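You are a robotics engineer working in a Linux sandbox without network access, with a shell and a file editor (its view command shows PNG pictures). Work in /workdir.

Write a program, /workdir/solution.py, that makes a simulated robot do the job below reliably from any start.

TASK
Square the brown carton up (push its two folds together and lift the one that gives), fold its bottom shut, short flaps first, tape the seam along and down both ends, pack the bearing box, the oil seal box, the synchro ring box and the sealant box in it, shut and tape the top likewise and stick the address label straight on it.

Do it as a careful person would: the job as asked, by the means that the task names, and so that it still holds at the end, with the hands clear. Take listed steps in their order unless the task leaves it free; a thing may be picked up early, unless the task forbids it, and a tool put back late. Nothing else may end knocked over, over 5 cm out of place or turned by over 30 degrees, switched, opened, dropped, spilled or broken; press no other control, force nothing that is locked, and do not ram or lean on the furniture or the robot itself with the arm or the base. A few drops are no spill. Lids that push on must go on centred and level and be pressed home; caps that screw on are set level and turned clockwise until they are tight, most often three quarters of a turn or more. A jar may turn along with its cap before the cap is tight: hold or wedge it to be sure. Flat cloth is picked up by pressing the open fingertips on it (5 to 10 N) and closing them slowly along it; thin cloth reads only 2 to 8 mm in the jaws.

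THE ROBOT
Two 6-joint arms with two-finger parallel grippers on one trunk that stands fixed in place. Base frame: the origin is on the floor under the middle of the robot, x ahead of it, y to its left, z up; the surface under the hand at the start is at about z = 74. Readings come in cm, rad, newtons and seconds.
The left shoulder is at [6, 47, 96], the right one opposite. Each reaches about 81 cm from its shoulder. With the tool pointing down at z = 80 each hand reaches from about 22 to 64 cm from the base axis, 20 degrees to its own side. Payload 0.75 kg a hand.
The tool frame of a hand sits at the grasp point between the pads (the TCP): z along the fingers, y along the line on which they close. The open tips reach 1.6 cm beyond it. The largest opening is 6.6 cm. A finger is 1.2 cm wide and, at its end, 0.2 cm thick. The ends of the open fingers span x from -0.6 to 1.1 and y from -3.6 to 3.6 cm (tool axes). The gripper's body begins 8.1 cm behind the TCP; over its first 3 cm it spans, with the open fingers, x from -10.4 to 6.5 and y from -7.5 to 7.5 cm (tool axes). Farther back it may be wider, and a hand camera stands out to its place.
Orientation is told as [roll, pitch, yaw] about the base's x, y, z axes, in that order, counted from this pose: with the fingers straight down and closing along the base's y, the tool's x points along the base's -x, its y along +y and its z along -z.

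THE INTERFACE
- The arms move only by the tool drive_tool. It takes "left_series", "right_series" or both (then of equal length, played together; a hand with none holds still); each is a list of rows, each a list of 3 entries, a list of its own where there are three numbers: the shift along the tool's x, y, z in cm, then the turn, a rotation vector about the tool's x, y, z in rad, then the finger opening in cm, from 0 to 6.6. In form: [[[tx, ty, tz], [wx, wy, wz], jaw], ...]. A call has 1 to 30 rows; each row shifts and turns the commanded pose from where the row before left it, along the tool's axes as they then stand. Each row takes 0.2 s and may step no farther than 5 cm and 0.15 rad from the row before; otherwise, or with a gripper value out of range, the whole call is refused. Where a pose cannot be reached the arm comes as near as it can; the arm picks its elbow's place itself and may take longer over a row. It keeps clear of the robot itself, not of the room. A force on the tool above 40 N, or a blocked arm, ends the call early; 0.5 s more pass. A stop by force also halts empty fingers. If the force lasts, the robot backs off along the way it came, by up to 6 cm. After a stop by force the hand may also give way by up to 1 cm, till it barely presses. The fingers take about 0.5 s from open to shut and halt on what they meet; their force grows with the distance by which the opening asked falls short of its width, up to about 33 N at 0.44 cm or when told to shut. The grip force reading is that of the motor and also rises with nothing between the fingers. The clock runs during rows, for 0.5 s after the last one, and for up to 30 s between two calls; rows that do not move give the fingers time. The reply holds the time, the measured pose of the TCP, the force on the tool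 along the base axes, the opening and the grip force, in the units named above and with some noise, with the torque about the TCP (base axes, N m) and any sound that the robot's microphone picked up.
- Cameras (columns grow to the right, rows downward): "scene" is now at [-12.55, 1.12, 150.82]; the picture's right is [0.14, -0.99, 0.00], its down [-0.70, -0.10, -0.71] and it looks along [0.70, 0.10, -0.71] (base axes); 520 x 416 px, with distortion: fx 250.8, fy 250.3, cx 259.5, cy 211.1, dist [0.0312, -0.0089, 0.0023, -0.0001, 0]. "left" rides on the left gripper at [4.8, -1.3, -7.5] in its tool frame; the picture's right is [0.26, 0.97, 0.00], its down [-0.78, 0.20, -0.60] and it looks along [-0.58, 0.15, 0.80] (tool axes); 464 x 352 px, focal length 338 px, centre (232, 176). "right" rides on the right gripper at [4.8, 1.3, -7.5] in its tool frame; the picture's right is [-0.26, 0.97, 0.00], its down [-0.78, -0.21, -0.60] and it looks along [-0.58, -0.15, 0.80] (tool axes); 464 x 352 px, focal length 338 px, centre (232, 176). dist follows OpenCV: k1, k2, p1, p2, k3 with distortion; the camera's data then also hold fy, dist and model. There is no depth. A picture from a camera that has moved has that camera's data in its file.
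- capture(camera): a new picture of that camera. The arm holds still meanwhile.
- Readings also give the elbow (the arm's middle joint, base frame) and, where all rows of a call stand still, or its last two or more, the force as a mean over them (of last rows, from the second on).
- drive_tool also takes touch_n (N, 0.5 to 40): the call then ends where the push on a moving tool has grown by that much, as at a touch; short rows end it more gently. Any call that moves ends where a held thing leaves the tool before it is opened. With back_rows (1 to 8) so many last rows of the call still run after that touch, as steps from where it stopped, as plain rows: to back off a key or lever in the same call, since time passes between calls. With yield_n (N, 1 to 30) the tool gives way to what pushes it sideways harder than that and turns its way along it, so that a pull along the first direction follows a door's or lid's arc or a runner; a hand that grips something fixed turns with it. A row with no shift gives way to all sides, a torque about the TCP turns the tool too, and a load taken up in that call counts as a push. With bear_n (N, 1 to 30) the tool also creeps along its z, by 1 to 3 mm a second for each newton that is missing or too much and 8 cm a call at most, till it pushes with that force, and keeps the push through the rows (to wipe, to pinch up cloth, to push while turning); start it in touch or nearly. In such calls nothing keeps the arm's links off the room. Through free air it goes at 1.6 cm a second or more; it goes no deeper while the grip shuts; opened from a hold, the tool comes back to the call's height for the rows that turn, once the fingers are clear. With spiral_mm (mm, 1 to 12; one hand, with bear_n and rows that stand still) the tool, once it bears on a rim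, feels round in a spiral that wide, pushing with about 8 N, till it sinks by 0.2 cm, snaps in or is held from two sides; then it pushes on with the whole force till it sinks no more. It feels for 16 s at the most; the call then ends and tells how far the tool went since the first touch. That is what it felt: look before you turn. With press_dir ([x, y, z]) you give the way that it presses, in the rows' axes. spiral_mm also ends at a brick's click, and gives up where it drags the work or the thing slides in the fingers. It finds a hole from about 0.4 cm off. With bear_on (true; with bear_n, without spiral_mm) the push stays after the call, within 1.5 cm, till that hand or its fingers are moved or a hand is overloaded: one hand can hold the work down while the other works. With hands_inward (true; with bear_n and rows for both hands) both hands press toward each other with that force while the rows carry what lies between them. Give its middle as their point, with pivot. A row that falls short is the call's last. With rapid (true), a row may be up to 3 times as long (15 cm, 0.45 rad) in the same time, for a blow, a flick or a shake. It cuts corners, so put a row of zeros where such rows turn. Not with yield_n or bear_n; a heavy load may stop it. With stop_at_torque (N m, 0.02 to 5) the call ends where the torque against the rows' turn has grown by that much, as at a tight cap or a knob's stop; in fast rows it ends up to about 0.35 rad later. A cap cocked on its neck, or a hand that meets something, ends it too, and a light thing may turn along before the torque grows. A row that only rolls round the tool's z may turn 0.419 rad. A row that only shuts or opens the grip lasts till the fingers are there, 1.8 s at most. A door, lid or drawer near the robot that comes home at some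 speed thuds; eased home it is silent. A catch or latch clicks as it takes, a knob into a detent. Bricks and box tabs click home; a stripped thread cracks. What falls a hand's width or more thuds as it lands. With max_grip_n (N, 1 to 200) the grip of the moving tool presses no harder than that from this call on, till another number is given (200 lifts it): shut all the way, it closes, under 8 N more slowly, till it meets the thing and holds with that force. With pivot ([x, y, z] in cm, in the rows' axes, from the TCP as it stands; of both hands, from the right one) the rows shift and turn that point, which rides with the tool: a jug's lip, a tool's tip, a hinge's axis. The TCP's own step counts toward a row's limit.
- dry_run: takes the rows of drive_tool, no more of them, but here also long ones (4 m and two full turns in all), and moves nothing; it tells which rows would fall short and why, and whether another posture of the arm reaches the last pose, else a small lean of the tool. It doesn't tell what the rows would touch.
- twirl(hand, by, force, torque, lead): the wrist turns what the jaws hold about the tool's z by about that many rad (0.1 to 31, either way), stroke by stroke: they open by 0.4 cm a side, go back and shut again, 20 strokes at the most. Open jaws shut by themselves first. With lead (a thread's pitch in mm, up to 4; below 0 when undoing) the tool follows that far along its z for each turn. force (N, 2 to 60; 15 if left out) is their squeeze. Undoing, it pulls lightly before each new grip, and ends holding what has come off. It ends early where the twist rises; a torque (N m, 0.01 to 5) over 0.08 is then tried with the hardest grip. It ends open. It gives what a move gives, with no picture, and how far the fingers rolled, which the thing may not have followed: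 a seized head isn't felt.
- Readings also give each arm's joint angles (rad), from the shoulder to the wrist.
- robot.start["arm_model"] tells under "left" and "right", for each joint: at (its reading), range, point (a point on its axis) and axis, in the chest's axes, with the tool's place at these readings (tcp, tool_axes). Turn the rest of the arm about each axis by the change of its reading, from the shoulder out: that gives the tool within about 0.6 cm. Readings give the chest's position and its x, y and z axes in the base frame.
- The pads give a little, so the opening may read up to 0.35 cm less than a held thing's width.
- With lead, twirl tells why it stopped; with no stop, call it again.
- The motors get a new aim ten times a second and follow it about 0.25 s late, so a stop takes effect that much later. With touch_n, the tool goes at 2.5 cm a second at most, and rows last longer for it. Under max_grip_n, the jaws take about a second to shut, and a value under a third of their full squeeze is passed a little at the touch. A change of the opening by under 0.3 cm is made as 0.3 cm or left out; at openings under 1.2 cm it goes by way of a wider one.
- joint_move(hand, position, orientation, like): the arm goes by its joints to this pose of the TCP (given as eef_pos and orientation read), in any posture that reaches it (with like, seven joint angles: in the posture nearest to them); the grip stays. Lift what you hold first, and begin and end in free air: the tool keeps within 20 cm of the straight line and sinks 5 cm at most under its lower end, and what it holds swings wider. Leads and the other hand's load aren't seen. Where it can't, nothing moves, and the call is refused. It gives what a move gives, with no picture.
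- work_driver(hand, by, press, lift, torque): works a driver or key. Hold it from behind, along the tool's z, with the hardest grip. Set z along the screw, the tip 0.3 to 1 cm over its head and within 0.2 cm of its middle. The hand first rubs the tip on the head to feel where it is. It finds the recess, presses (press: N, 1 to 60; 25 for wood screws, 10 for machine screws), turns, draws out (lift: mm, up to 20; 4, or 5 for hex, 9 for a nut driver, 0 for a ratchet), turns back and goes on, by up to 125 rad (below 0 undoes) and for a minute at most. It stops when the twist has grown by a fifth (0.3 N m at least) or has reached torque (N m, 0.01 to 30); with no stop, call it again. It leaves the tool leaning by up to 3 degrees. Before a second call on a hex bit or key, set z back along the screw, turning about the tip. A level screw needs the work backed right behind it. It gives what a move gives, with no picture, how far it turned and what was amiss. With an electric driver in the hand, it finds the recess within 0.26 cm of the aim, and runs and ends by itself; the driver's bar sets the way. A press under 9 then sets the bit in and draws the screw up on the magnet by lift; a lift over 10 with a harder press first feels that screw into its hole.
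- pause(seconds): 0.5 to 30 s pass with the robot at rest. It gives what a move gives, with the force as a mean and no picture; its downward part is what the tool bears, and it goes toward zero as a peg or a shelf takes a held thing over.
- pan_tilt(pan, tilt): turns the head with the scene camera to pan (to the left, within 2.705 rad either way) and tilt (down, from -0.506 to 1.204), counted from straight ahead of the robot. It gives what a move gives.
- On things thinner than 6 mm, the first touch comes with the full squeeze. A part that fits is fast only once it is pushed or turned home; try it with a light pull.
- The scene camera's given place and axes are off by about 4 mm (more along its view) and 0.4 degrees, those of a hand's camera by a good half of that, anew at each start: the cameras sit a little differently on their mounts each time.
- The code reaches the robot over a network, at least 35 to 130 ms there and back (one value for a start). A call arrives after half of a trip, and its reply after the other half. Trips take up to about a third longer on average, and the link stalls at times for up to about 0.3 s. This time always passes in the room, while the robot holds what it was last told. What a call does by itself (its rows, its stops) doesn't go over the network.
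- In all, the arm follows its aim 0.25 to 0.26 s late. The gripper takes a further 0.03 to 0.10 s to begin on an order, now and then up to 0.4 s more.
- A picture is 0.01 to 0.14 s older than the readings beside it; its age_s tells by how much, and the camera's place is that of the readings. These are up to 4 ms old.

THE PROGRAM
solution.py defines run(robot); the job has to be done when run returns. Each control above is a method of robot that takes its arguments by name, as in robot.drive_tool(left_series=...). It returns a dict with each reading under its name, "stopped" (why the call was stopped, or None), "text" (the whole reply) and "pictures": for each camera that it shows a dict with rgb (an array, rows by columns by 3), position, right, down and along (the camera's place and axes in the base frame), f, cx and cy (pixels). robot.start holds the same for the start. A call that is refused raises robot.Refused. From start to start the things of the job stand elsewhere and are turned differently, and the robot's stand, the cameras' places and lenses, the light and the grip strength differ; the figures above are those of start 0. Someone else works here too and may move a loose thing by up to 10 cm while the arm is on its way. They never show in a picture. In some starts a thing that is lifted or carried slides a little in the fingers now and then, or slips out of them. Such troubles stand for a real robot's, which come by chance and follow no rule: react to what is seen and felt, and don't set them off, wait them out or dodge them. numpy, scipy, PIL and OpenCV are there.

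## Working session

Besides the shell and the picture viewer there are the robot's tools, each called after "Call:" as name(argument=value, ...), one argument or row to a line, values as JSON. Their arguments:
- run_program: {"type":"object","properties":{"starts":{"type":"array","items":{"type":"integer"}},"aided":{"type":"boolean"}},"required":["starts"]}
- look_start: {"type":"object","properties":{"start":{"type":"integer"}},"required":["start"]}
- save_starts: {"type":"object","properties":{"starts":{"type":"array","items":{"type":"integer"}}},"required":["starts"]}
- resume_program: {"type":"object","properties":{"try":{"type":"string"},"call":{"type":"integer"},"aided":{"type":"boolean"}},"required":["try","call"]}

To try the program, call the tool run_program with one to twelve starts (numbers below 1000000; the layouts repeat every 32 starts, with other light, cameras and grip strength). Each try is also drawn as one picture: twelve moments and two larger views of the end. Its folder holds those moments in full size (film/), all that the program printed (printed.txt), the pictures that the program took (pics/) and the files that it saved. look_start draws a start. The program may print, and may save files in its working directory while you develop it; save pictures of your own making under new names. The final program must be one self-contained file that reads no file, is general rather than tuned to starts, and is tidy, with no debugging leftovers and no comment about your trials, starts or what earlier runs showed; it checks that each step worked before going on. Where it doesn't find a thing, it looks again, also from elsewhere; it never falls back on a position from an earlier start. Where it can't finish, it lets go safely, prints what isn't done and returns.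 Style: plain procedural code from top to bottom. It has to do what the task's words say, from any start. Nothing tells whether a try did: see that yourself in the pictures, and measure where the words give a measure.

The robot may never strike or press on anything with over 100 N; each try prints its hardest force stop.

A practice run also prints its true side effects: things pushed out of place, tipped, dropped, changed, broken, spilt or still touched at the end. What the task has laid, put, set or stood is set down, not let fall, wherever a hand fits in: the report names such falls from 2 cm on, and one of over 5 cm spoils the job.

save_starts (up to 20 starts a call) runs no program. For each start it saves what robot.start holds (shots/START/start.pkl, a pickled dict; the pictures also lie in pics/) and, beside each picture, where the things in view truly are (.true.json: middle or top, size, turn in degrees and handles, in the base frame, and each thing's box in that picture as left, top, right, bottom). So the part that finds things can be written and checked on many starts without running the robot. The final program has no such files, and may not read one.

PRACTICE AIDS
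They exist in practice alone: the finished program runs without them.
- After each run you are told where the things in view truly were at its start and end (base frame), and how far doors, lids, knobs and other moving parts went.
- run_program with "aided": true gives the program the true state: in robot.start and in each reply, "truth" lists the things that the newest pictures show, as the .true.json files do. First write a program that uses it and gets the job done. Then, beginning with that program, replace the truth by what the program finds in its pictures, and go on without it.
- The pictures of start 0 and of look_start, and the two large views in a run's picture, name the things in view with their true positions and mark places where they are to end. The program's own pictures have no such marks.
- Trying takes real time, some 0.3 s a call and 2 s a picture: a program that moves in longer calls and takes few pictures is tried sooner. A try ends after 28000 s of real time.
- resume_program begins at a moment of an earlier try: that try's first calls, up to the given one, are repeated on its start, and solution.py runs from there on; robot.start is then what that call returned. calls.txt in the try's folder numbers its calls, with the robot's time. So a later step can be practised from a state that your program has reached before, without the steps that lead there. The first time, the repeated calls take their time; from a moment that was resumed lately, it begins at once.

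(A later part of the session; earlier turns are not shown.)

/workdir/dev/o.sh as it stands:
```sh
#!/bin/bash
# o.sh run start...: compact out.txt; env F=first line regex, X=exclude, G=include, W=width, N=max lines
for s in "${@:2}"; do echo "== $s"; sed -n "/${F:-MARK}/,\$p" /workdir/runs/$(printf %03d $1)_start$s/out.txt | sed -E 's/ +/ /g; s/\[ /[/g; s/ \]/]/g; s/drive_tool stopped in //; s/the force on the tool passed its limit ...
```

Call:
run_program(
  starts=[1,4,6,28,5,55,18],
  aided=true,
)

```text
start 1: the program ran to its end; ended at 43 s after 34 calls; force stops 0; side effects: sp label is still touched; picture: runs/093_start1/film.png
truly, at the start (base frame, cm): bearing box middle [42.1, 18.5, 76.0], turned -5.0 degrees; brown carton inside top [37.8, -8.2, 81.8], turned -75.0 degrees; oil seal box middle [32.6, 20.3, 75.9], turned -14.0 degrees; synchro ring box middle [44.2, 32.3, 76.4], turned -12.0 degrees; sealant box middle [34.7, 33.3, 76.3], turned 83.0 degrees; address label middle [58.0, 22.0, 81.5], turned -86.0 degrees; brown carton left bottom flap middle [33.0, -5.9, 74.8], turned to 0.0 degrees (shut 90.0, open 0.0); brown carton front bottom flap middle [33.6, -9.3, 74.2], turned to 0.0 degrees (shut 90.0, open 0.0); brown carton left wall middle [41.2, -3.6, 74.8], turned to 2.0 degrees (shut 90.0, open 0.0); brown carton left top flap middle [49.4, -1.4, 74.8], turned to 0.0 degrees (shut 90.0, open 0.0); brown carton front top flap middle [50.7, -4.7, 74.2], turned to 0.0 degrees (shut 90.0, open 0.0); order board middle [38.7, 27.6, 74.4], turned -9.0 degrees; brown carton back bottom flap middle [37.5, -23.8, 75.1], turned to 0.0 degrees (shut 90.0, open 0.0); brown carton back wall middle [46.1, -21.5, 75.1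], turned to 178.0 degrees (shut 90.0, open 0.0); label feeder middle [60.6, 22.1, 77.7], turned -86.0 degrees; brown carton back top flap middle [54.7, -19.1, 75.1], turned to 0.0 degrees (shut 90.0, open 0.0)
truly, at the end (base frame, cm): address label middle [40.3, -11.7, 87.5], turned -87.0 degrees; brown carton front bottom flap middle [33.6, -9.3, 74.2], turned to 0.0 degrees (shut 90.0, open 0.0); brown carton left bottom flap middle [33.0, -5.9, 74.8], turned to 0.0 degrees (shut 90.0, open 0.0); brown carton left wall middle [41.2, -3.6, 74.8], turned to 2.0 degrees (shut 90.0, open 0.0); brown carton back bottom flap middle [37.5, -23.8, 75.1], turned to 0.0 degrees (shut 90.0, open 0.0); brown carton back wall middle [46.1, -21.5, 75.1], turned to 178.0 degrees (shut 90.0, open 0.0); brown carton left top flap middle [49.4, -1.4, 74.8], turned to 0.0 degrees (shut 90.0, open 0.0); brown carton back top flap middle [54.7, -19.1, 75.1], turned to 0.0 degrees (shut 90.0, open 0.0); red tape gun middle [45.9, -41.1, 76.9], turned 0.0 degrees; carton leaflet middle [77.1, -11.7, 87.3], turned -91.0 degrees
truly, parts that move: brown carton left bottom flap turns from 90 (shut) to 0 (open) degrees: 0 at the start, 0 to 0 on the way, 0 at the end; brown carton front bottom flap turns from 90 (shut) to 0 (open) degrees: 0 at the start, 0 to 0 on the way, 0 at the end; brown carton left wall turns from 90 (shut) to 0 (open) degrees: 2 at the start, 2 to 2 on the way, 2 at the end; brown carton left top flap turns from 90 (shut) to 0 (open) degrees: 0 at the start, 0 to 0 on the way, 0 at the end; brown carton front top flap turns from 90 (shut) to 0 (open) degrees: 0 at the start, 0 to 0 on the way, 0 at the end; brown carton back bottom flap turns from 90 (shut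) to 0 (open) degrees: 0 at the start, 0 to 0 on the way, 0 at the end; brown carton back wall turns from 90 (shut) to 0 (open) degrees: 178 at the start, 178 to 178 on the way, 178 at the end; brown carton back top flap turns from 90 (shut) to 0 (open) degrees: 0 at the start, 0 to 0 on the way, 0 at the end
lay [ 37.25 -12.46  91.12] ([40.3, -11.8, 87.7], -87.0, 44)

start 4: the program ran to its end; ended at 42 s after 34 calls; force stops 0; side effects: sp label is still touched; sp label does not stay where it was left; picture: runs/093_start4/film.png
truly, at the start (base frame, cm): brown carton middle [41.4, -11.0, 74.2], turned -65.0 degrees; bearing box middle [51.9, 18.4, 76.0], turned 25.0 degrees; brown carton inside top [37.4, -12.9, 81.8], turned -65.0 degrees; oil seal box middle [42.9, 15.3, 75.9], turned 16.0 degrees; synchro ring box middle [47.0, 31.5, 76.4], turned 18.0 degrees; sealant box middle [38.2, 27.6, 76.3], turned 113.0 degrees; address label middle [64.0, 8.7, 81.5], turned -92.0 degrees; brown carton left bottom flap middle [32.3, -11.5, 74.8], turned to 0.0 degrees (shut 90.0, open 0.0); brown carton front bottom flap middle [33.4, -14.8, 74.2], turned to 0.0 degrees (shut 90.0, open 0.0); brown carton left wall middle [39.9, -7.9, 74.8], turned to 2.0 degrees (shut 90.0, open 0.0); order board middle [44.4, 24.7, 74.4], turned 21.0 degrees; brown carton back bottom flap middle [39.8, -28.4, 75.1], turned to 0.0 degrees (shut 90.0, open 0.0); brown carton left top flap middle [47.6, -4.2, 74.8], turned to 0.0 degrees (shut 90.0, open 0.0); brown carton back wall middle [47.8, -24.6, 75.1], turned to 178.0 degrees (shut 90.0, open 0.0); brown carton front top flap middle [49.5, -7.3, 74.2], turned to 0.0 degrees (shut 90.0, open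 0.0); brown carton back top flap middle [55.9, -20.8, 75.1], turned to 0.0 degrees (shut 90.0, open 0.0)
truly, at the end (base frame, cm): address label middle [40.3, -12.2, 87.9], turned -87.0 degrees; brown carton left bottom flap middle [32.3, -11.5, 74.8], turned to 0.0 degrees (shut 90.0, open 0.0); brown carton front bottom flap middle [33.4, -14.8, 74.2], turned to 0.0 degrees (shut 90.0, open 0.0); brown carton left wall middle [39.9, -7.9, 74.8], turned to 2.0 degrees (shut 90.0, open 0.0); brown carton back bottom flap middle [39.8, -28.4, 75.1], turned to 0.0 degrees (shut 90.0, open 0.0); brown carton back wall middle [47.8, -24.6, 75.1], turned to 178.0 degrees (shut 90.0, open 0.0); brown carton back top flap middle [55.9, -20.8, 75.1], turned to 0.0 degrees (shut 90.0, open 0.0); red tape gun middle [42.8, -46.2, 76.9], turned -6.0 degrees; carton leaflet middle [78.8, -22.0, 87.3], turned -100.0 degrees
truly, parts that move: brown carton left bottom flap turns from 90 (shut) to 0 (open) degrees: 0 at the start, 0 to 0 on the way, 0 at the end; brown carton front bottom flap turns from 90 (shut) to 0 (open) degrees: 0 at the start, 0 to 0 on the way, 0 at the end; brown carton left wall turns from 90 (shut) to 0 (open) degrees: 2 at the start, 2 to 2 on the way, 2 at the end; brown carton back bottom flap turns from 90 (shut) to 0 (open) degrees: 0 at the start, 0 to 0 on the way, 0 at the end; brown carton left top flap turns from 90 (shut) to 0 (open) degrees: 0 at the start, 0 to 0 on the way, 0 at the end; brown carton back wall turns from 90 (shut) to 0 (open) degrees: 178 at the start, 178 to 178 on the way, 178 at the end; brown carton front top flap turns from 90 (shut) to 0 (open) degrees: 0 at the start, 0 to 0 on the way, 0 at the end; brown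 carton back top flap turns from 90 (shut) to 0 (open) degrees: 0 at the start, 0 to 0 on the way, 0 at the end
lay [ 37.15 -12.72  91.41] ([40.4, -12.2, 88.0], -87.0, 43)

start 6: the program ran to its end; ended at 40 s after 31 calls; force stops 1, the hardest at 40 N; side effects: sp label is still touched; picture: runs/093_start6/film.png
truly, at the start (base frame, cm): bearing box middle [51.8, 4.7, 76.0], turned 76.0 degrees; brown carton inside top [40.4, -26.5, 81.8], turned -78.0 degrees; oil seal box middle [48.5, -4.4, 75.9], turned 67.0 degrees; synchro ring box middle [38.5, 9.1, 76.4], turned 69.0 degrees; sealant box middle [35.9, -0.2, 76.3], turned 164.0 degrees; address label middle [62.8, -11.3, 81.5], turned -92.0 degrees; blue-ringed gear middle [54.0, 49.5, 76.2], turned -2.0 degrees; brown carton front bottom flap middle [36.1, -27.5, 74.2], turned to 0.0 degrees (shut 90.0, open 0.0); brown carton left bottom flap middle [35.7, -24.0, 74.8], turned to 0.0 degrees (shut 90.0, open 0.0); brown carton back bottom flap middle [39.3, -42.1, 75.1], turned to 0.0 degrees (shut 90.0, open 0.0); brown carton left wall middle [44.0, -22.2, 74.8], turned to 2.0 degrees (shut 90.0, open 0.0); brown carton back wall middle [48.0, -40.2, 75.1], turned to 178.0 degrees (shut 90.0, open 0.0); needle bearing middle [54.0, 41.0, 76.2], turned -13.0 degrees; right gear board middle [62.5, 49.5, 74.8], turned -90.0 degrees; brown carton left top flap middle [52.3, -20.3, 74.8], turned to 0.0 degrees (shut 90.0, open 0.0); brown carton front top flap middle [53.4, -23.7, 74.2], turned to 0.0 degrees (shut 90.0, open 0.0)
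truly, at the end (base frame, cm): brown carton back wall middle [48.0, -40.2, 75.1], turned to 178.0 degrees (shut 90.0, open 0.0); brown carton back top flap middle [56.7, -38.3, 75.1], turned to 0.0 degrees (shut 90.0, open 0.0); label feeder middle [65.3, -11.4, 77.7], turned -92.0 degrees; red tape gun middle [41.8, -69.5, 76.9], turned -9.0 degrees
truly, parts that move: brown carton front bottom flap turns from 90 (shut) to 0 (open) degrees: 0 at the start, 0 to 0 on the way, 0 at the end; brown carton left bottom flap turns from 90 (shut) to 0 (open) degrees: 0 at the start, 0 to 0 on the way, 0 at the end; brown carton back bottom flap turns from 90 (shut) to 0 (open) degrees: 0 at the start, 0 to 0 on the way, 0 at the end; brown carton left wall turns from 90 (shut) to 0 (open) degrees: 2 at the start, 2 to 2 on the way, 2 at the end; brown carton back wall turns from 90 (shut) to 0 (open) degrees: 178 at the start, 178 to 178 on the way, 178 at the end; brown carton left top flap turns from 90 (shut) to 0 (open) degrees: 0 at the start, 0 to 0 on the way, 0 at the end; brown carton front top flap turns from 90 (shut) to 0 (open) degrees: 0 at the start, 0 to 0 on the way, 0 at the end; brown carton back top flap turns from 90 (shut) to 0 (open) degrees: 0 at the start, 0 to 0 on the way, 0 at the end
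over [ 34.85 -20.92  92.43] seen None ([40.3, -21.4, 90.6], -80.0, 23) want 6.9

start 28: the program ran to its end; ended at 42 s after 36 calls; force stops 0; side effects: sp label is still touched; picture: runs/093_start28/film.png
truly, at the start (base frame, cm): bearing box middle [44.3, 13.8, 76.0], turned 134.0 degrees; brown carton inside top [36.7, -31.6, 81.8], turned -65.0 degrees; oil seal box middle [50.2, 6.3, 75.9], turned 125.0 degrees; synchro ring box middle [33.6, 4.8, 76.4], turned 127.0 degrees; sealant box middle [40.2, -2.3, 76.3], turned -138.0 degrees; address label middle [65.1, -12.2, 81.5], turned -84.0 degrees; order board middle [40.9, 4.6, 74.4], turned 130.0 degrees; brown carton left bottom flap middle [31.5, -30.2, 74.8], turned to 0.0 degrees (shut 90.0, open 0.0); brown carton front bottom flap middle [32.7, -33.5, 74.2], turned to 0.0 degrees (shut 90.0, open 0.0); brown carton left wall middle [39.2, -26.5, 74.8], turned to 2.0 degrees (shut 90.0, open 0.0); brown carton back bottom flap middle [39.1, -47.1, 75.1], turned to 0.0 degrees (shut 90.0, open 0.0); brown carton back wall middle [47.1, -43.3, 75.1], turned to 178.0 degrees (shut 90.0, open 0.0); brown carton left top flap middle [46.9, -22.9, 74.8], turned to 0.0 degrees (shut 90.0, open 0.0); brown carton front top flap middle [48.7, -25.9, 74.2], turned to 0.0 degrees (shut 90.0, open 0.0); brown carton back top flap middle [55.2, -39.5, 75.1], turned to 0.0 degrees (shut 90.0, open 0.0); red tape gun middle [42.8, -62.9, 76.9], turned -1.0 degrees
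truly, at the end (base frame, cm): bearing box middle [44.3, 13.8, 76.0], turned 134.0 degrees; oil seal box middle [50.2, 6.3, 75.9], turned 125.0 degrees; synchro ring box middle [33.6, 4.8, 76.4], turned 127.0 degrees; sealant box middle [40.2, -2.3, 76.3], turned -138.0 degrees; address label middle [37.8, -22.7, 87.9], turned -77.0 degrees; brown carton left wall middle [39.2, -26.5, 74.8], turned to 2.0 degrees (shut 90.0, open 0.0); brown carton left top flap middle [46.9, -22.9, 74.8], turned to 0.0 degrees (shut 90.0, open 0.0); order board middle [40.9, 4.6, 74.4], turned 130.0 degrees; label feeder middle [67.6, -11.9, 77.7], turned -83.0 degrees; needle bearing middle [54.0, 41.0, 76.2], turned -13.0 degrees
truly, parts that move: brown carton left bottom flap turns from 90 (shut) to 0 (open) degrees: 0 at the start, 0 to 0 on the way, 0 at the end; brown carton front bottom flap turns from 90 (shut) to 0 (open) degrees: 0 at the start, 0 to 0 on the way, 0 at the end; brown carton left wall turns from 90 (shut) to 0 (open) degrees: 2 at the start, 2 to 2 on the way, 2 at the end; brown carton back bottom flap turns from 90 (shut) to 0 (open) degrees: 0 at the start, 0 to 0 on the way, 0 at the end; brown carton back wall turns from 90 (shut) to 0 (open) degrees: 178 at the start, 178 to 178 on the way, 178 at the end; brown carton left top flap turns from 90 (shut) to 0 (open) degrees: 0 at the start, 0 to 0 on the way, 0 at the end; brown carton front top flap turns from 90 (shut) to 0 (open) degrees: 0 at the start, 0 to 0 on the way, 0 at the end; brown carton back top flap turns from 90 (shut) to 0 (open) degrees: 0 at the start, 0 to 0 on the way, 0 at the end
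lay [ 34.88 -24.4   91.15] ([37.7, -22.8, 87.9], -76.0, 48)

start 5: the program ran to its end; ended at 112 s after 80 calls; force stops 2, the hardest at 46 N; side effects: none; picture: runs/093_start5/film.png
truly, at the start (base frame, cm): brown carton middle [39.8, -12.4, 74.2], turned -105.0 degrees; bearing box middle [43.5, 31.0, 76.0], turned 156.0 degrees; brown carton inside top [35.5, -11.2, 81.8], turned -105.0 degrees; oil seal box middle [51.8, 26.1, 75.9], turned 147.0 degrees; synchro ring box middle [36.9, 18.6, 76.4], turned 149.0 degrees; sealant box middle [45.5, 14.5, 76.3], turned -116.0 degrees; address label middle [64.3, 7.8, 81.5], turned -85.0 degrees; order board middle [43.7, 21.2, 74.4], turned 152.0 degrees; brown carton left bottom flap middle [32.5, -6.8, 74.8], turned to 0.0 degrees (shut 90.0, open 0.0); brown carton front bottom flap middle [31.2, -10.1, 74.2], turned to 0.0 degrees (shut 90.0, open 0.0); brown carton left wall middle [40.7, -9.0, 74.8], turned to 2.0 degrees (shut 90.0, open 0.0); brown carton back bottom flap middle [27.4, -24.6, 75.1], turned to 0.0 degrees (shut 90.0, open 0.0); brown carton back wall middle [36.0, -26.9, 75.1], turned to 178.0 degrees (shut 90.0, open 0.0); brown carton left top flap middle [48.9, -11.2, 74.8], turned to 0.0 degrees (shut 90.0, open 0.0); brown carton front top flap middle [48.4, -14.7, 74.2], turned to 0.0 degrees (shut 90.0, open 0.0); brown carton back top flap middle [44.5, -29.2, 75.1], turned to 0.0 degrees (shut 90.0, open 0.0)
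truly, at the end (base frame, cm): brown carton middle [37.4, -20.6, 74.2], turned -101.0 degrees; bearing box middle [43.1, 32.3, 76.0], turned 158.0 degrees; oil seal box middle [51.7, 27.8, 75.9], turned 149.0 degrees; synchro ring box middle [37.2, 19.7, 76.4], turned 152.0 degrees; sealant box middle [45.9, 16.0, 76.3], turned -114.0 degrees; address label middle [64.3, 7.8, 81.5], turned -85.0 degrees; brown carton back top flap middle [46.1, -22.4, 89.5], turned to 0.0 degrees (shut 90.0, open 0.0); brown carton back wall middle [37.4, -20.8, 89.5], turned to 90.8 degrees (shut 90.0, open 0.0); brown carton right top flap middle [43.6, -33.2, 81.8], turned to 0.1 degrees (shut 90.0, open 0.0); brown carton right wall middle [35.3, -31.7, 81.9], turned to 89.2 degrees (shut 90.0, open 0.0); order board middle [43.8, 22.6, 74.4], turned 154.0 degrees; red tape gun middle [44.7, -49.4, 76.9], turned -17.0 degrees; label feeder middle [66.9, 8.0, 77.7], turned -85.0 degrees; carton leaflet middle [74.3, -22.8, 87.3], turned -89.0 degrees; blue work shorts middle [86.1, 22.4, 77.3], its own corners (two of the hem, then the upper outer ends) [[80.9, 23.3, 74.1], [81.4, 11.6, 74.1], [92.2, 10.2, 74.3], [94.9, 25.1, 74.3]], the middle of its top edge [87.7, 14.6, 74.1], 18% lying open
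truly, parts that move: brown carton left bottom flap turns from 90 (shut) to 0 (open) degrees: 0 at the start, 0 to 0 on the way, -0 at the end; brown carton front bottom flap turns from 90 (shut) to 0 (open) degrees: 0 at the start, 0 to 0.8 on the way, 0.4 at the end; brown carton left wall turns from 90 (shut) to 0 (open) degrees: 2 at the start, 2 to 135 on the way, 89.2 at the end; brown carton back bottom flap turns from 90 (shut) to 0 (open) degrees: 0 at the start, 0 to 0 on the way, 0 at the end; brown carton back wall turns from 90 (shut) to 0 (open) degrees: 178 at the start, 45 to 178 on the way, 90.8 at the end; brown carton left top flap turns from 90 (shut) to 0 (open) degrees: 0 at the start, 0 to 3.6 on the way, 1.3 at the end; brown carton front top flap turns from 90 (shut) to 0 (open) degrees: 0 at the start, 0 to 1 on the way, 1 at the end; brown carton back top flap turns from 90 (shut) to 0 (open) degrees: 0 at the start, 0 to 0 on the way, 0 at the end
ENDED EARLY as asked

start 55: the program ran to its end; ended at 323 s after 244 calls; force stops 7, the hardest at 50 N; side effects: sp board was pushed out of place; picture: runs/093_start55/film.png
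truly, at the start (base frame, cm): brown carton middle [40.3, -29.3, 74.2], turned -104.0 degrees; bearing box middle [47.6, 11.2, 76.0], turned 118.0 degrees; brown carton inside top [35.9, -28.2, 81.8], turned -104.0 degrees; oil seal box middle [51.3, 2.3, 75.9], turned 109.0 degrees; synchro ring box middle [34.8, 5.5, 76.4], turned 111.0 degrees; sealant box middle [39.2, -3.0, 76.3], turned -154.0 degrees; address label middle [64.8, -10.2, 81.5], turned -86.0 degrees; order board middle [41.8, 3.4, 74.4], turned 114.0 degrees; brown carton back wall middle [36.7, -43.9, 75.1], turned to 178.0 degrees (shut 90.0, open 0.0); brown carton back bottom flap middle [28.1, -41.8, 75.1], turned to 0.0 degrees (shut 90.0, open 0.0); brown carton front bottom flap middle [31.7, -27.2, 74.2], turned to 0.0 degrees (shut 90.0, open 0.0); brown carton left wall middle [41.1, -25.9, 74.8], turned to 2.0 degrees (shut 90.0, open 0.0); brown carton back top flap middle [45.4, -46.0, 75.1], turned to 0.0 degrees (shut 90.0, open 0.0); brown carton left bottom flap middle [32.9, -23.9, 74.8], turned to 0.0 degrees (shut 90.0, open 0.0); brown carton front top flap middle [48.9, -31.4, 74.2], turned to 0.0 degrees (shut 90.0, open 0.0); brown carton left top flap middle [49.4, -27.9, 74.8], turned to 0.0 degrees (shut 90.0, open 0.0)
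truly, at the end (base frame, cm): brown carton middle [38.2, -14.7, 74.2], turned -108.0 degrees; bearing box middle [49.2, 22.7, 76.0], turned 123.0 degrees; oil seal box middle [55.6, 14.4, 75.9], turned 92.0 degrees; synchro ring box middle [36.9, 16.6, 76.4], turned 125.0 degrees; sealant box middle [46.9, 15.5, 76.3], turned 179.0 degrees; address label middle [65.0, -10.1, 81.5], turned -87.0 degrees; brown carton back wall middle [37.9, -15.6, 89.5], turned to 93.8 degrees (shut 90.0, open 0.0); brown carton back top flap middle [46.3, -18.3, 89.5], turned to -0.2 degrees (shut 90.0, open 0.0); brown carton right wall middle [34.6, -25.8, 81.8], turned to 86.2 degrees (shut 90.0, open 0.0); brown carton right top flap middle [42.7, -28.3, 81.8], turned to 0.7 degrees (shut 90.0, open 0.0); brown carton left wall middle [41.5, -4.5, 81.9], turned to 86.2 degrees (shut 90.0, open 0.0); order board middle [44.1, 14.8, 74.4], turned 119.0 degrees; mainshaft bearing middle [62.5, 41.0, 75.6], turned -90.0 degrees; label feeder middle [67.6, -10.0, 77.7], turned -87.0 degrees; blue work shorts middle [86.1, 2.4, 77.3], its own corners (two of the hem, then the upper outer ends) [[80.9, 3.3, 74.1], [81.4, -8.4, 74.1], [92.2, -9.8, 74.3], [94.9, 5.1, 74.3]], the middle of its top edge [87.7, -5.4, 74.1], 18% lying open; right gear board middle [62.5, 49.5, 74.8], turned -90.0 degrees
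truly, parts that move: brown carton back wall turns from 90 (shut) to 0 (open) degrees: 178 at the start, 45 to 178 on the way, 93.8 at the end; brown carton back bottom flap turns from 90 (shut) to 0 (open) degrees: 0 at the start, 0 to 0.1 on the way, 0.1 at the end; brown carton front bottom flap turns from 90 (shut) to 0 (open) degrees: 0 at the start, 0 to 1.5 on the way, 0.9 at the end; brown carton left wall turns from 90 (shut) to 0 (open) degrees: 2 at the start, 2 to 135 on the way, 86.2 at the end; brown carton back top flap turns from 90 (shut) to 0 (open) degrees: 0 at the start, -0.4 to 0 on the way, -0.2 at the end; brown carton left bottom flap turns from 90 (shut) to 0 (open) degrees: 0 at the start, -1 to 1.3 on the way, 1.3 at the end; brown carton front top flap turns from 90 (shut) to 0 (open) degrees: 0 at the start, 0 to 1.4 on the way, 0.9 at the end; brown carton left top flap turns from 90 (shut) to 0 (open) degrees: 0 at the start, -0.8 to 0 on the way, -0.7 at the end
ENDED EARLY as asked

start 18: the program ran to its end; ended at 149 s after 110 calls; force stops 4, the hardest at 43 N; side effects: none; picture: runs/093_start18/film.png
truly, at the start (base frame, cm): brown carton middle [39.8, -19.4, 74.2], turned -94.0 degrees; bearing box middle [39.7, 21.9, 76.0], turned 163.0 degrees; brown carton inside top [35.4, -19.1, 81.8], turned -94.0 degrees; oil seal box middle [48.6, 18.1, 75.9], turned 154.0 degrees; synchro ring box middle [34.6, 8.8, 76.4], turned 156.0 degrees; sealant box middle [43.7, 5.8, 76.3], turned -109.0 degrees; address label middle [63.4, 5.2, 81.5], turned -109.0 degrees; order board middle [41.1, 12.2, 74.4], turned 159.0 degrees; brown carton back wall middle [38.8, -34.4, 75.1], turned to 178.0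 degrees (shut 90.0, open 0.0); brown carton back top flap middle [47.6, -35.0, 75.1], turned to 0.0 degrees (shut 90.0, open 0.0); brown carton left wall middle [40.1, -15.9, 74.8], turned to 2.0 degrees (shut 90.0, open 0.0); brown carton back bottom flap middle [29.9, -33.8, 75.1], turned to 0.0 degrees (shut 90.0, open 0.0); brown carton front top flap middle [48.7, -20.1, 74.2], turned to 0.0 degrees (shut 90.0, open 0.0); brown carton front bottom flap middle [31.0, -18.8, 74.2], turned to 0.0 degrees (shut 90.0, open 0.0); brown carton left top flap middle [48.6, -16.5, 74.8], turned to 0.0 degrees (shut 90.0, open 0.0); brown carton left bottom flap middle [31.6, -15.3, 74.8], turned to 0.0 degrees (shut 90.0, open 0.0)
truly, at the end (base frame, cm): brown carton middle [41.5, -29.6, 74.2], turned -80.0 degrees; bearing box middle [39.7, 21.9, 76.0], turned 163.0 degrees; oil seal box middle [48.6, 18.1, 75.9], turned 154.0 degrees; synchro ring box middle [34.6, 8.8, 76.4], turned 156.0 degrees; sealant box middle [43.7, 5.8, 76.3], turned -109.0 degrees; address label middle [63.4, 5.2, 81.5], turned -109.0 degrees; brown carton back wall middle [41.8, -31.4, 89.4], turned to 97.3 degrees (shut 90.0, open 0.0); brown carton back bottom flap middle [33.1, -33.0, 89.4], turned to 0.1 degrees (shut 90.0, open 0.0); brown carton back top flap middle [50.6, -29.8, 89.4], turned to 0.1 degrees (shut 90.0, open 0.0); brown carton right wall middle [43.7, -41.5, 81.8], turned to 82.7 degrees (shut 90.0, open 0.0); brown carton right bottom flap middle [35.3, -43.0, 81.8], turned to -0.0 degrees (shut 90.0, open 0.0); brown carton right top flap middle [52.0, -40.0, 81.8], turned to 0.0 degrees (shut 90.0, open 0.0); brown carton left wall middle [39.7, -19.5, 81.8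], turned to 82.7 degrees (shut 90.0, open 0.0); brown carton left top flap middle [48.0, -18.0, 81.8], turned to 0.0 degrees (shut 90.0, open 0.0); brown carton front top flap middle [50.2, -28.0, 74.2], turned to 0.2 degrees (shut 90.0, open 0.0); order board middle [41.1, 12.2, 74.4], turned 159.0 degrees
truly, parts that move: brown carton back wall turns from 90 (shut) to 0 (open) degrees: 178 at the start, 45 to 178 on the way, 97.3 at the end; brown carton back top flap turns from 90 (shut) to 0 (open) degrees: 0 at the start, 0 to 0.1 on the way, 0.1 at the end; brown carton left wall turns from 90 (shut) to 0 (open) degrees: 2 at the start, 2 to 135 on the way, 82.7 at the end; brown carton back bottom flap turns from 90 (shut) to 0 (open) degrees: 0 at the start, 0 to 0.1 on the way, 0.1 at the end; brown carton front top flap turns from 90 (shut) to 0 (open) degrees: 0 at the start, 0 to 0.2 on the way, 0.2 at the end; brown carton front bottom flap turns from 90 (shut) to 0 (open) degrees: 0 at the start, 0 to 0.9 on the way, 0.9 at the end; brown carton left top flap turns from 90 (shut) to 0 (open) degrees: 0 at the start, 0 to 0 on the way, 0 at the end; brown carton left bottom flap turns from 90 (shut) to 0 (open) degrees: 0 at the start, 0 to 0.1 on the way, 0.1 at the end
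ENDED EARLY as asked
```

```bash
cd /workdir; ls runs | tail -12; wc -l src/*.py; dev/o.sh 93 55 | head -150
```

```text
092_start4
092_start5
092_start7
092_start8
092_start9
093_start1
093_start18
093_start28
093_start4
093_start5
093_start55
093_start6
   424 src/a_core.py
   363 src/b_see.py
   184 src/b_things.py
   234 src/c_open.py
   305 src/d_flaps.py
   238 src/e_tape.py
   164 src/f_pack.py
   130 src/g_label.py
    65 src/h_job.py
   117 src/z_dbg.py
  2224 total
== 55
MARK 0 finding the things call 0 t 0 cpu 1
#5 SAW [38.7 -36.6] yaw -105 0.41 | c [38.5 -36.6 74.6] yaw -104 th 2 
board [41.93 3.4 74] -66.0 None
gun [51.12 -69.02 76.9] label [64.71 -10.06 81.5] work place [39 -21 74]
MARK 1 making way for the carton call 8 t 6 cpu 4
#23 board slid from [42.44 2.81 76.49] l tip [42 6.3 74.9] miss [-0.5 -0.3 -0] [0 0 -1] trim [1.8 3.3 -1.5] F [0 -13 18] gap 0.0 q [-0.8 0.8 1.2 -0 1 
board [42.21 5 74] -66.0 None
#40 board slid from [42.61 4.6 76.48] l tip [41.9 6.4 74.9] miss [-0.5 -0.4 0] [0 0 -1] trim [1 2.6 -1.5] F [-1 -8 16] gap 0.0 q [-0.8 0.8 1.3 -0 0.9 
board [42.11 6.62 74] -66.0 None
work place [39 -18 74]
MARK 2 squaring the carton up call 43 t 47 cpu 5
#44 SAW [38.8 -36.6] yaw -104 0.41 walls 2 | c [38.5 -36.6 74.6] yaw -104 th 2 
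room [(0.3, 0.0, array([-2., 10])), (0.7, -3.5, array([-1.5, 8])), (-0.5, 3.5, array([-3., 12]))]
#53 dragged by [-1.5 8 0] c [38 -28.9 74.6] yaw -103 th 2 r [38.4 -28.8 75.2]
#53 r tip [38.4 -28.8 75.2] miss [1.3 -1.4 0.8] [0 -1 -1] trim [0.2 0.1 0.1] F [-3 -13 24] gap 5.13 q [0.5 0.4 2 -0 0.6 0.8]
#55 SAW [37.3 -28] yaw -104 0.38 | c [37.3 -28 74.6] yaw -104 th 2 
room [(0.7, 0.0, array([-0.5, 1.5])), (1.1, -3.5, array([-0.5, -1])), (-0.2, 3.5, array([-1.5, 3]))]
#63 dragged by [-0.5 -1 0] c [37 -28.7 74.6] yaw -103 th 2 r [37 -28.7 75.3]
#63 r tip [37 -28.7 75.3] miss [0.7 1.3 0.9] [1 -2 1] trim [0.1 0.1 0.2] F [7 10 14] gap 4.91 q [0.5 0.4 2.1 0 0.6 0.8]
#65 SAW [36.6 -29.4] yaw -104 0.35 | c [36.5 -29.5 74.6] yaw -103 th 2 
room [(0.6, 0.0, array([0 , 2.5])), (1.2, -3.5, array([0., 0])), (-0.3, 3.5, array([0., 5]))]
#68 SAW [36.8 -29.6] yaw -103 0.36 | c [36.5 -29.5 74.6] yaw -103 th 2 
#79 STOP row 1 (right hand):  50 N 
 touch -0.76 0.95
 touch -0.71 0.97
 touch -0.79 0.84
#86 lift 0.0 span 36.40 left -1.1/1.3 c [37.8 -27.8 74.7] yaw -105 th 2 
#87 lift 1.0 span 36.34 left -2.7/2.8 c [38.8 -26.5 74.7] yaw -108 th 2 
#88 lift 2.5 span 36.33 left -3.9/3.8 c [39.4 -25.4 75.3] yaw -110 th 7 
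#90 ['heard: thud']
#92 SAW [38.4 -24.3] yaw -111 0.35 walls 2 | c [37 -23.6 76.2] yaw -111 up -2/-0 th 13 
room [(-0.0, 0.0, array([-0.5, 0.5])), (0.0, -3.5, array([-0.5, -3])), (-0.3, 3.5, array([-0.5, 4.5]))]
#99 dragged by [-0.5 -3 0] c [36.9 -26 74.6] yaw -111 th 2 r [38.2 -26.8 75.3]
#99 r tip [38.2 -26.8 75.3] miss [0.4 1.7 0.7] [1 -1 1] trim [0.3 0.3 0.2] F [6 9 14] gap 4.93 q [0.6 0.5 2 0 0.6 0.9]
#101 SAW [36.7 -26.9] yaw -111 0.38 | c [36.5 -26.9 74.8] yaw -111 th 3 
room [(-0.1, 0.0, array([1., 3])), (0.1, -3.5, array([1 , -0.5])), (-0.4, 3.5, array([1., 7]))]
#109 dragged by [1 -0.5 0] c [37.9 -26.8 74.6] yaw -111 th 2 r [38.1 -26.7 75.2]
#109 r tip [38.1 -26.7 75.2] miss [-0.7 1.2 0.8] [1 -0 0] trim [0.1 0.2 0.1] F [-15 -2 28] gap 5.06 q [0.6 0.5 2 0 0.7 0.9]
#111 SAW [38.2 -27.6] yaw -110 0.39 | c [37.9 -27.6 74.7] yaw -110 th 3 
room [(-0.1, 0.0, array([-1., 3])), (0.6, -3.5, array([0., 0])), (-0.3, 3.5, array([-1., 7]))]
#114 SAW [38.3 -27.8] yaw -110 0.39 | c [37.9 -27.6 74.7] yaw -110 th 3 
#129 STOP row 1 (right hand):  47 N 
 touch -0.58 1.0
 touch -0.54 0.78
#135 lift 0.0 span 36.42 left -1.1/1.0 c [39.8 -26.6 74.7] yaw -113 th 2 
#136 lift 1.0 span 36.44 left -3.0/2.2 c [40.8 -25.1 74.9] yaw -115 th 4 
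#137 STOP row 5 (left hand): the arm was blocked (hand on something outside); the commanded pose is now the m
#138 OUT OF REACH ['left row 15 (row 15: joint 2 at its end (1 is at the shoulder); sho']
#138 lift 2.5 span 36.51 left -4.7/2.8 c [41.5 -23.6 75.3] yaw -116 th 7 
#142 SAW [39.8 -21.8] yaw -116 0.36 walls 2 | c [38.5 -21.2 75.9] yaw -116 up -2/0 th 10 
room [(-0.1, 0.0, array([-1., 1])), (-0.1, -3.5, array([0., 0])), (-0.5, 3.5, array([4.5, 13]))]
#145 SAW [39.8 -21.9] yaw -116 0.34 | c [38.5 -21.2 75.9] yaw -116 up -2/0 th 10 
#159 STOP row 1 (right hand):  48 N 
#162 STOP row 4 (left hand):  40 N 
 touch -0.67 1.24
 touch -0.62 0.92
#167 lift 0.0 span 36.44 left -0.5/0.2 c [39.4 -19.8 75.4] yaw -117 up -2/0 th 7 
#168 lift 1.0 span 36.51 left -2.6/0.9 c [40.8 -18.2 75.7] yaw -117 up -2/-0 th 8 
#169 STOP row 5 (left hand): the arm was blocked (hand on something outside); the commanded pose is now the m
#170 STOP row 14 (left hand): the arm was blocked (hand on something outside); the commanded pose is now the 
#170 lift 2.5 span 36.86 left -4.9/2.1 c [42.1 -16.4 76.1] yaw -120 up -2/-1 th 12 
#174 SAW [43.6 -16.8] yaw -121 0.36 walls 2 | c [42.1 -16.3 76.1] yaw -120 up -3/0 th 12 
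room [(-0.2, 0.0, array([2., 8])), (-0.1, -3.5, array([0., 0])), (-0.4, 3.5, array([-1 , 9.5]))]
#177 SAW [43.6 -16.9] yaw -121 0.34 | c [42.1 -16.4 76.1] yaw -120 up -3/-0 th 12 
#189 STOP row 1 (right hand):  47 N 
 touch -0.57 1.06
 touch -0.65 0.81
#195 lift 0.0 span 36.56 left -0.1/0.4 c [42.5 -14.2 75.3] yaw -117 up -3/-0 th 5 
#196 STOP row 5 (right hand):  40 N 
#197 lift 1.0 span 36.73 left -2.2/0.5 c [43.4 -12.4 75.3] yaw -118 up -3/-1 th 5 
#198 lift 2.5 span 36.64 left -3.2/0.7 c [44 -11.5 75.8] yaw -118 up -3/-1 th 9 
#202 SAW [42.7 -13.6] yaw -118 0.35 walls 4 | c [41.1 -13.2 76.4] yaw -118 up -4/0 th 13 
room [(0.0, 0.0, array([0., 0])), (-0.1, -3.5, array([0., 0])), (-0.3, 3.5, array([1 , 5.5]))]
#205 SAW [42.5 -13.5] yaw -119 0.35 | c [41.1 -13.1 76.4] yaw -118 up -4/-0 th 13 
#217 STOP row 1 (right hand):  47 N 
 touch -0.61 1.02
 touch -0.59 0.64
#223 lift 0.0 span 36.60 left -0.1/0.1 c [41.9 -11.5 75.4] yaw -117 up -5/-0 th 6 
#224 lift 1.0 span 36.58 left -1.4/0.8 c [43.2 -10.8 75.6] yaw -117 up -4/0 th 5 
#225 lift 2.5 span 36.62 left -2.2/1.0 c [43.9 -10.3 76] yaw -117 up -3/-1 th 6 
#226 lift 4.5 span 36.62 left -2.5/1.0 c [44 -9.9 76.7] yaw -117 up -2/-1 th 9 
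#227 lift 7.8 span 35.54 left -2.7/1.1 c [44.6 -9.1 79] yaw -117 up -4/-0 th 34 
shove 12.0
#228 raise 42 c [45 -7 80.2] yaw -116 up -5/-0 th 45 l [54.9 6.8 74.2] r [40.5 -20.5 84]
#229 raise 55 c [44.1 -5.8 81.4] yaw -116 up -6/-0 th 57 l [53.2 6.8 74.4] r [39.9 -18.5 86.1]
#230 raise 58 c [41 -11.4 82.6] yaw -116 up -8/0 th 70 l [49.7 -0.1 75.2] r [37.2 -22.9 87.7]
#231 raise 64 c [38.9 -16.1 83.1] yaw -117 up -10/-0 th 75 l [47.5 -5.5 75.9] r [35 -27.4 88.2]
#232 raise 77 c [39.3 -15 84] yaw -117 up -12/0 th 89 l [47 -6.1 76.6] r [36.3 -25 89.4]
#233 raise 90 c [39.6 -13.3 83.7] yaw -114 up -10/0 th 103 l [46 -5.8 75.7] r [37.9 -21.8 89.6]
#234 raise 102 c [40.5 -11.7 83.4] yaw -112 up -9/-0 th 112 l [46 -5.1 75.3] r [39.7 -19.2 89.1]
#235 SAW [41.6 -12.2] yaw -117 0.28 walls 106 | c [40.5 -11.7 83.4] yaw -112 up -9/-1 th 112 
#236 pressed c [41.2 -10.8 83.3] yaw -114 up -11/0 th 123 l [47.8 -3.8 75.4] r [40.7 -17.3 88.7]
#239 over 133 c [41.4 -8.6 79.7] yaw -109 th 135 r [41.9 -12.6 85.6]
#240 over 136 c [41.8 -8.3 79.6] yaw -106 th 135 r [42.5 -12.2 85.5]
#242 free c [38.1 -15.1 81.8] yaw -108 th 86 
#243 SAW [38 -15.2] yaw -108 0.43 walls 86 | c [38.1 -15.1 81.9] yaw -108 th 86 
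ENDED EARLY as asked
```

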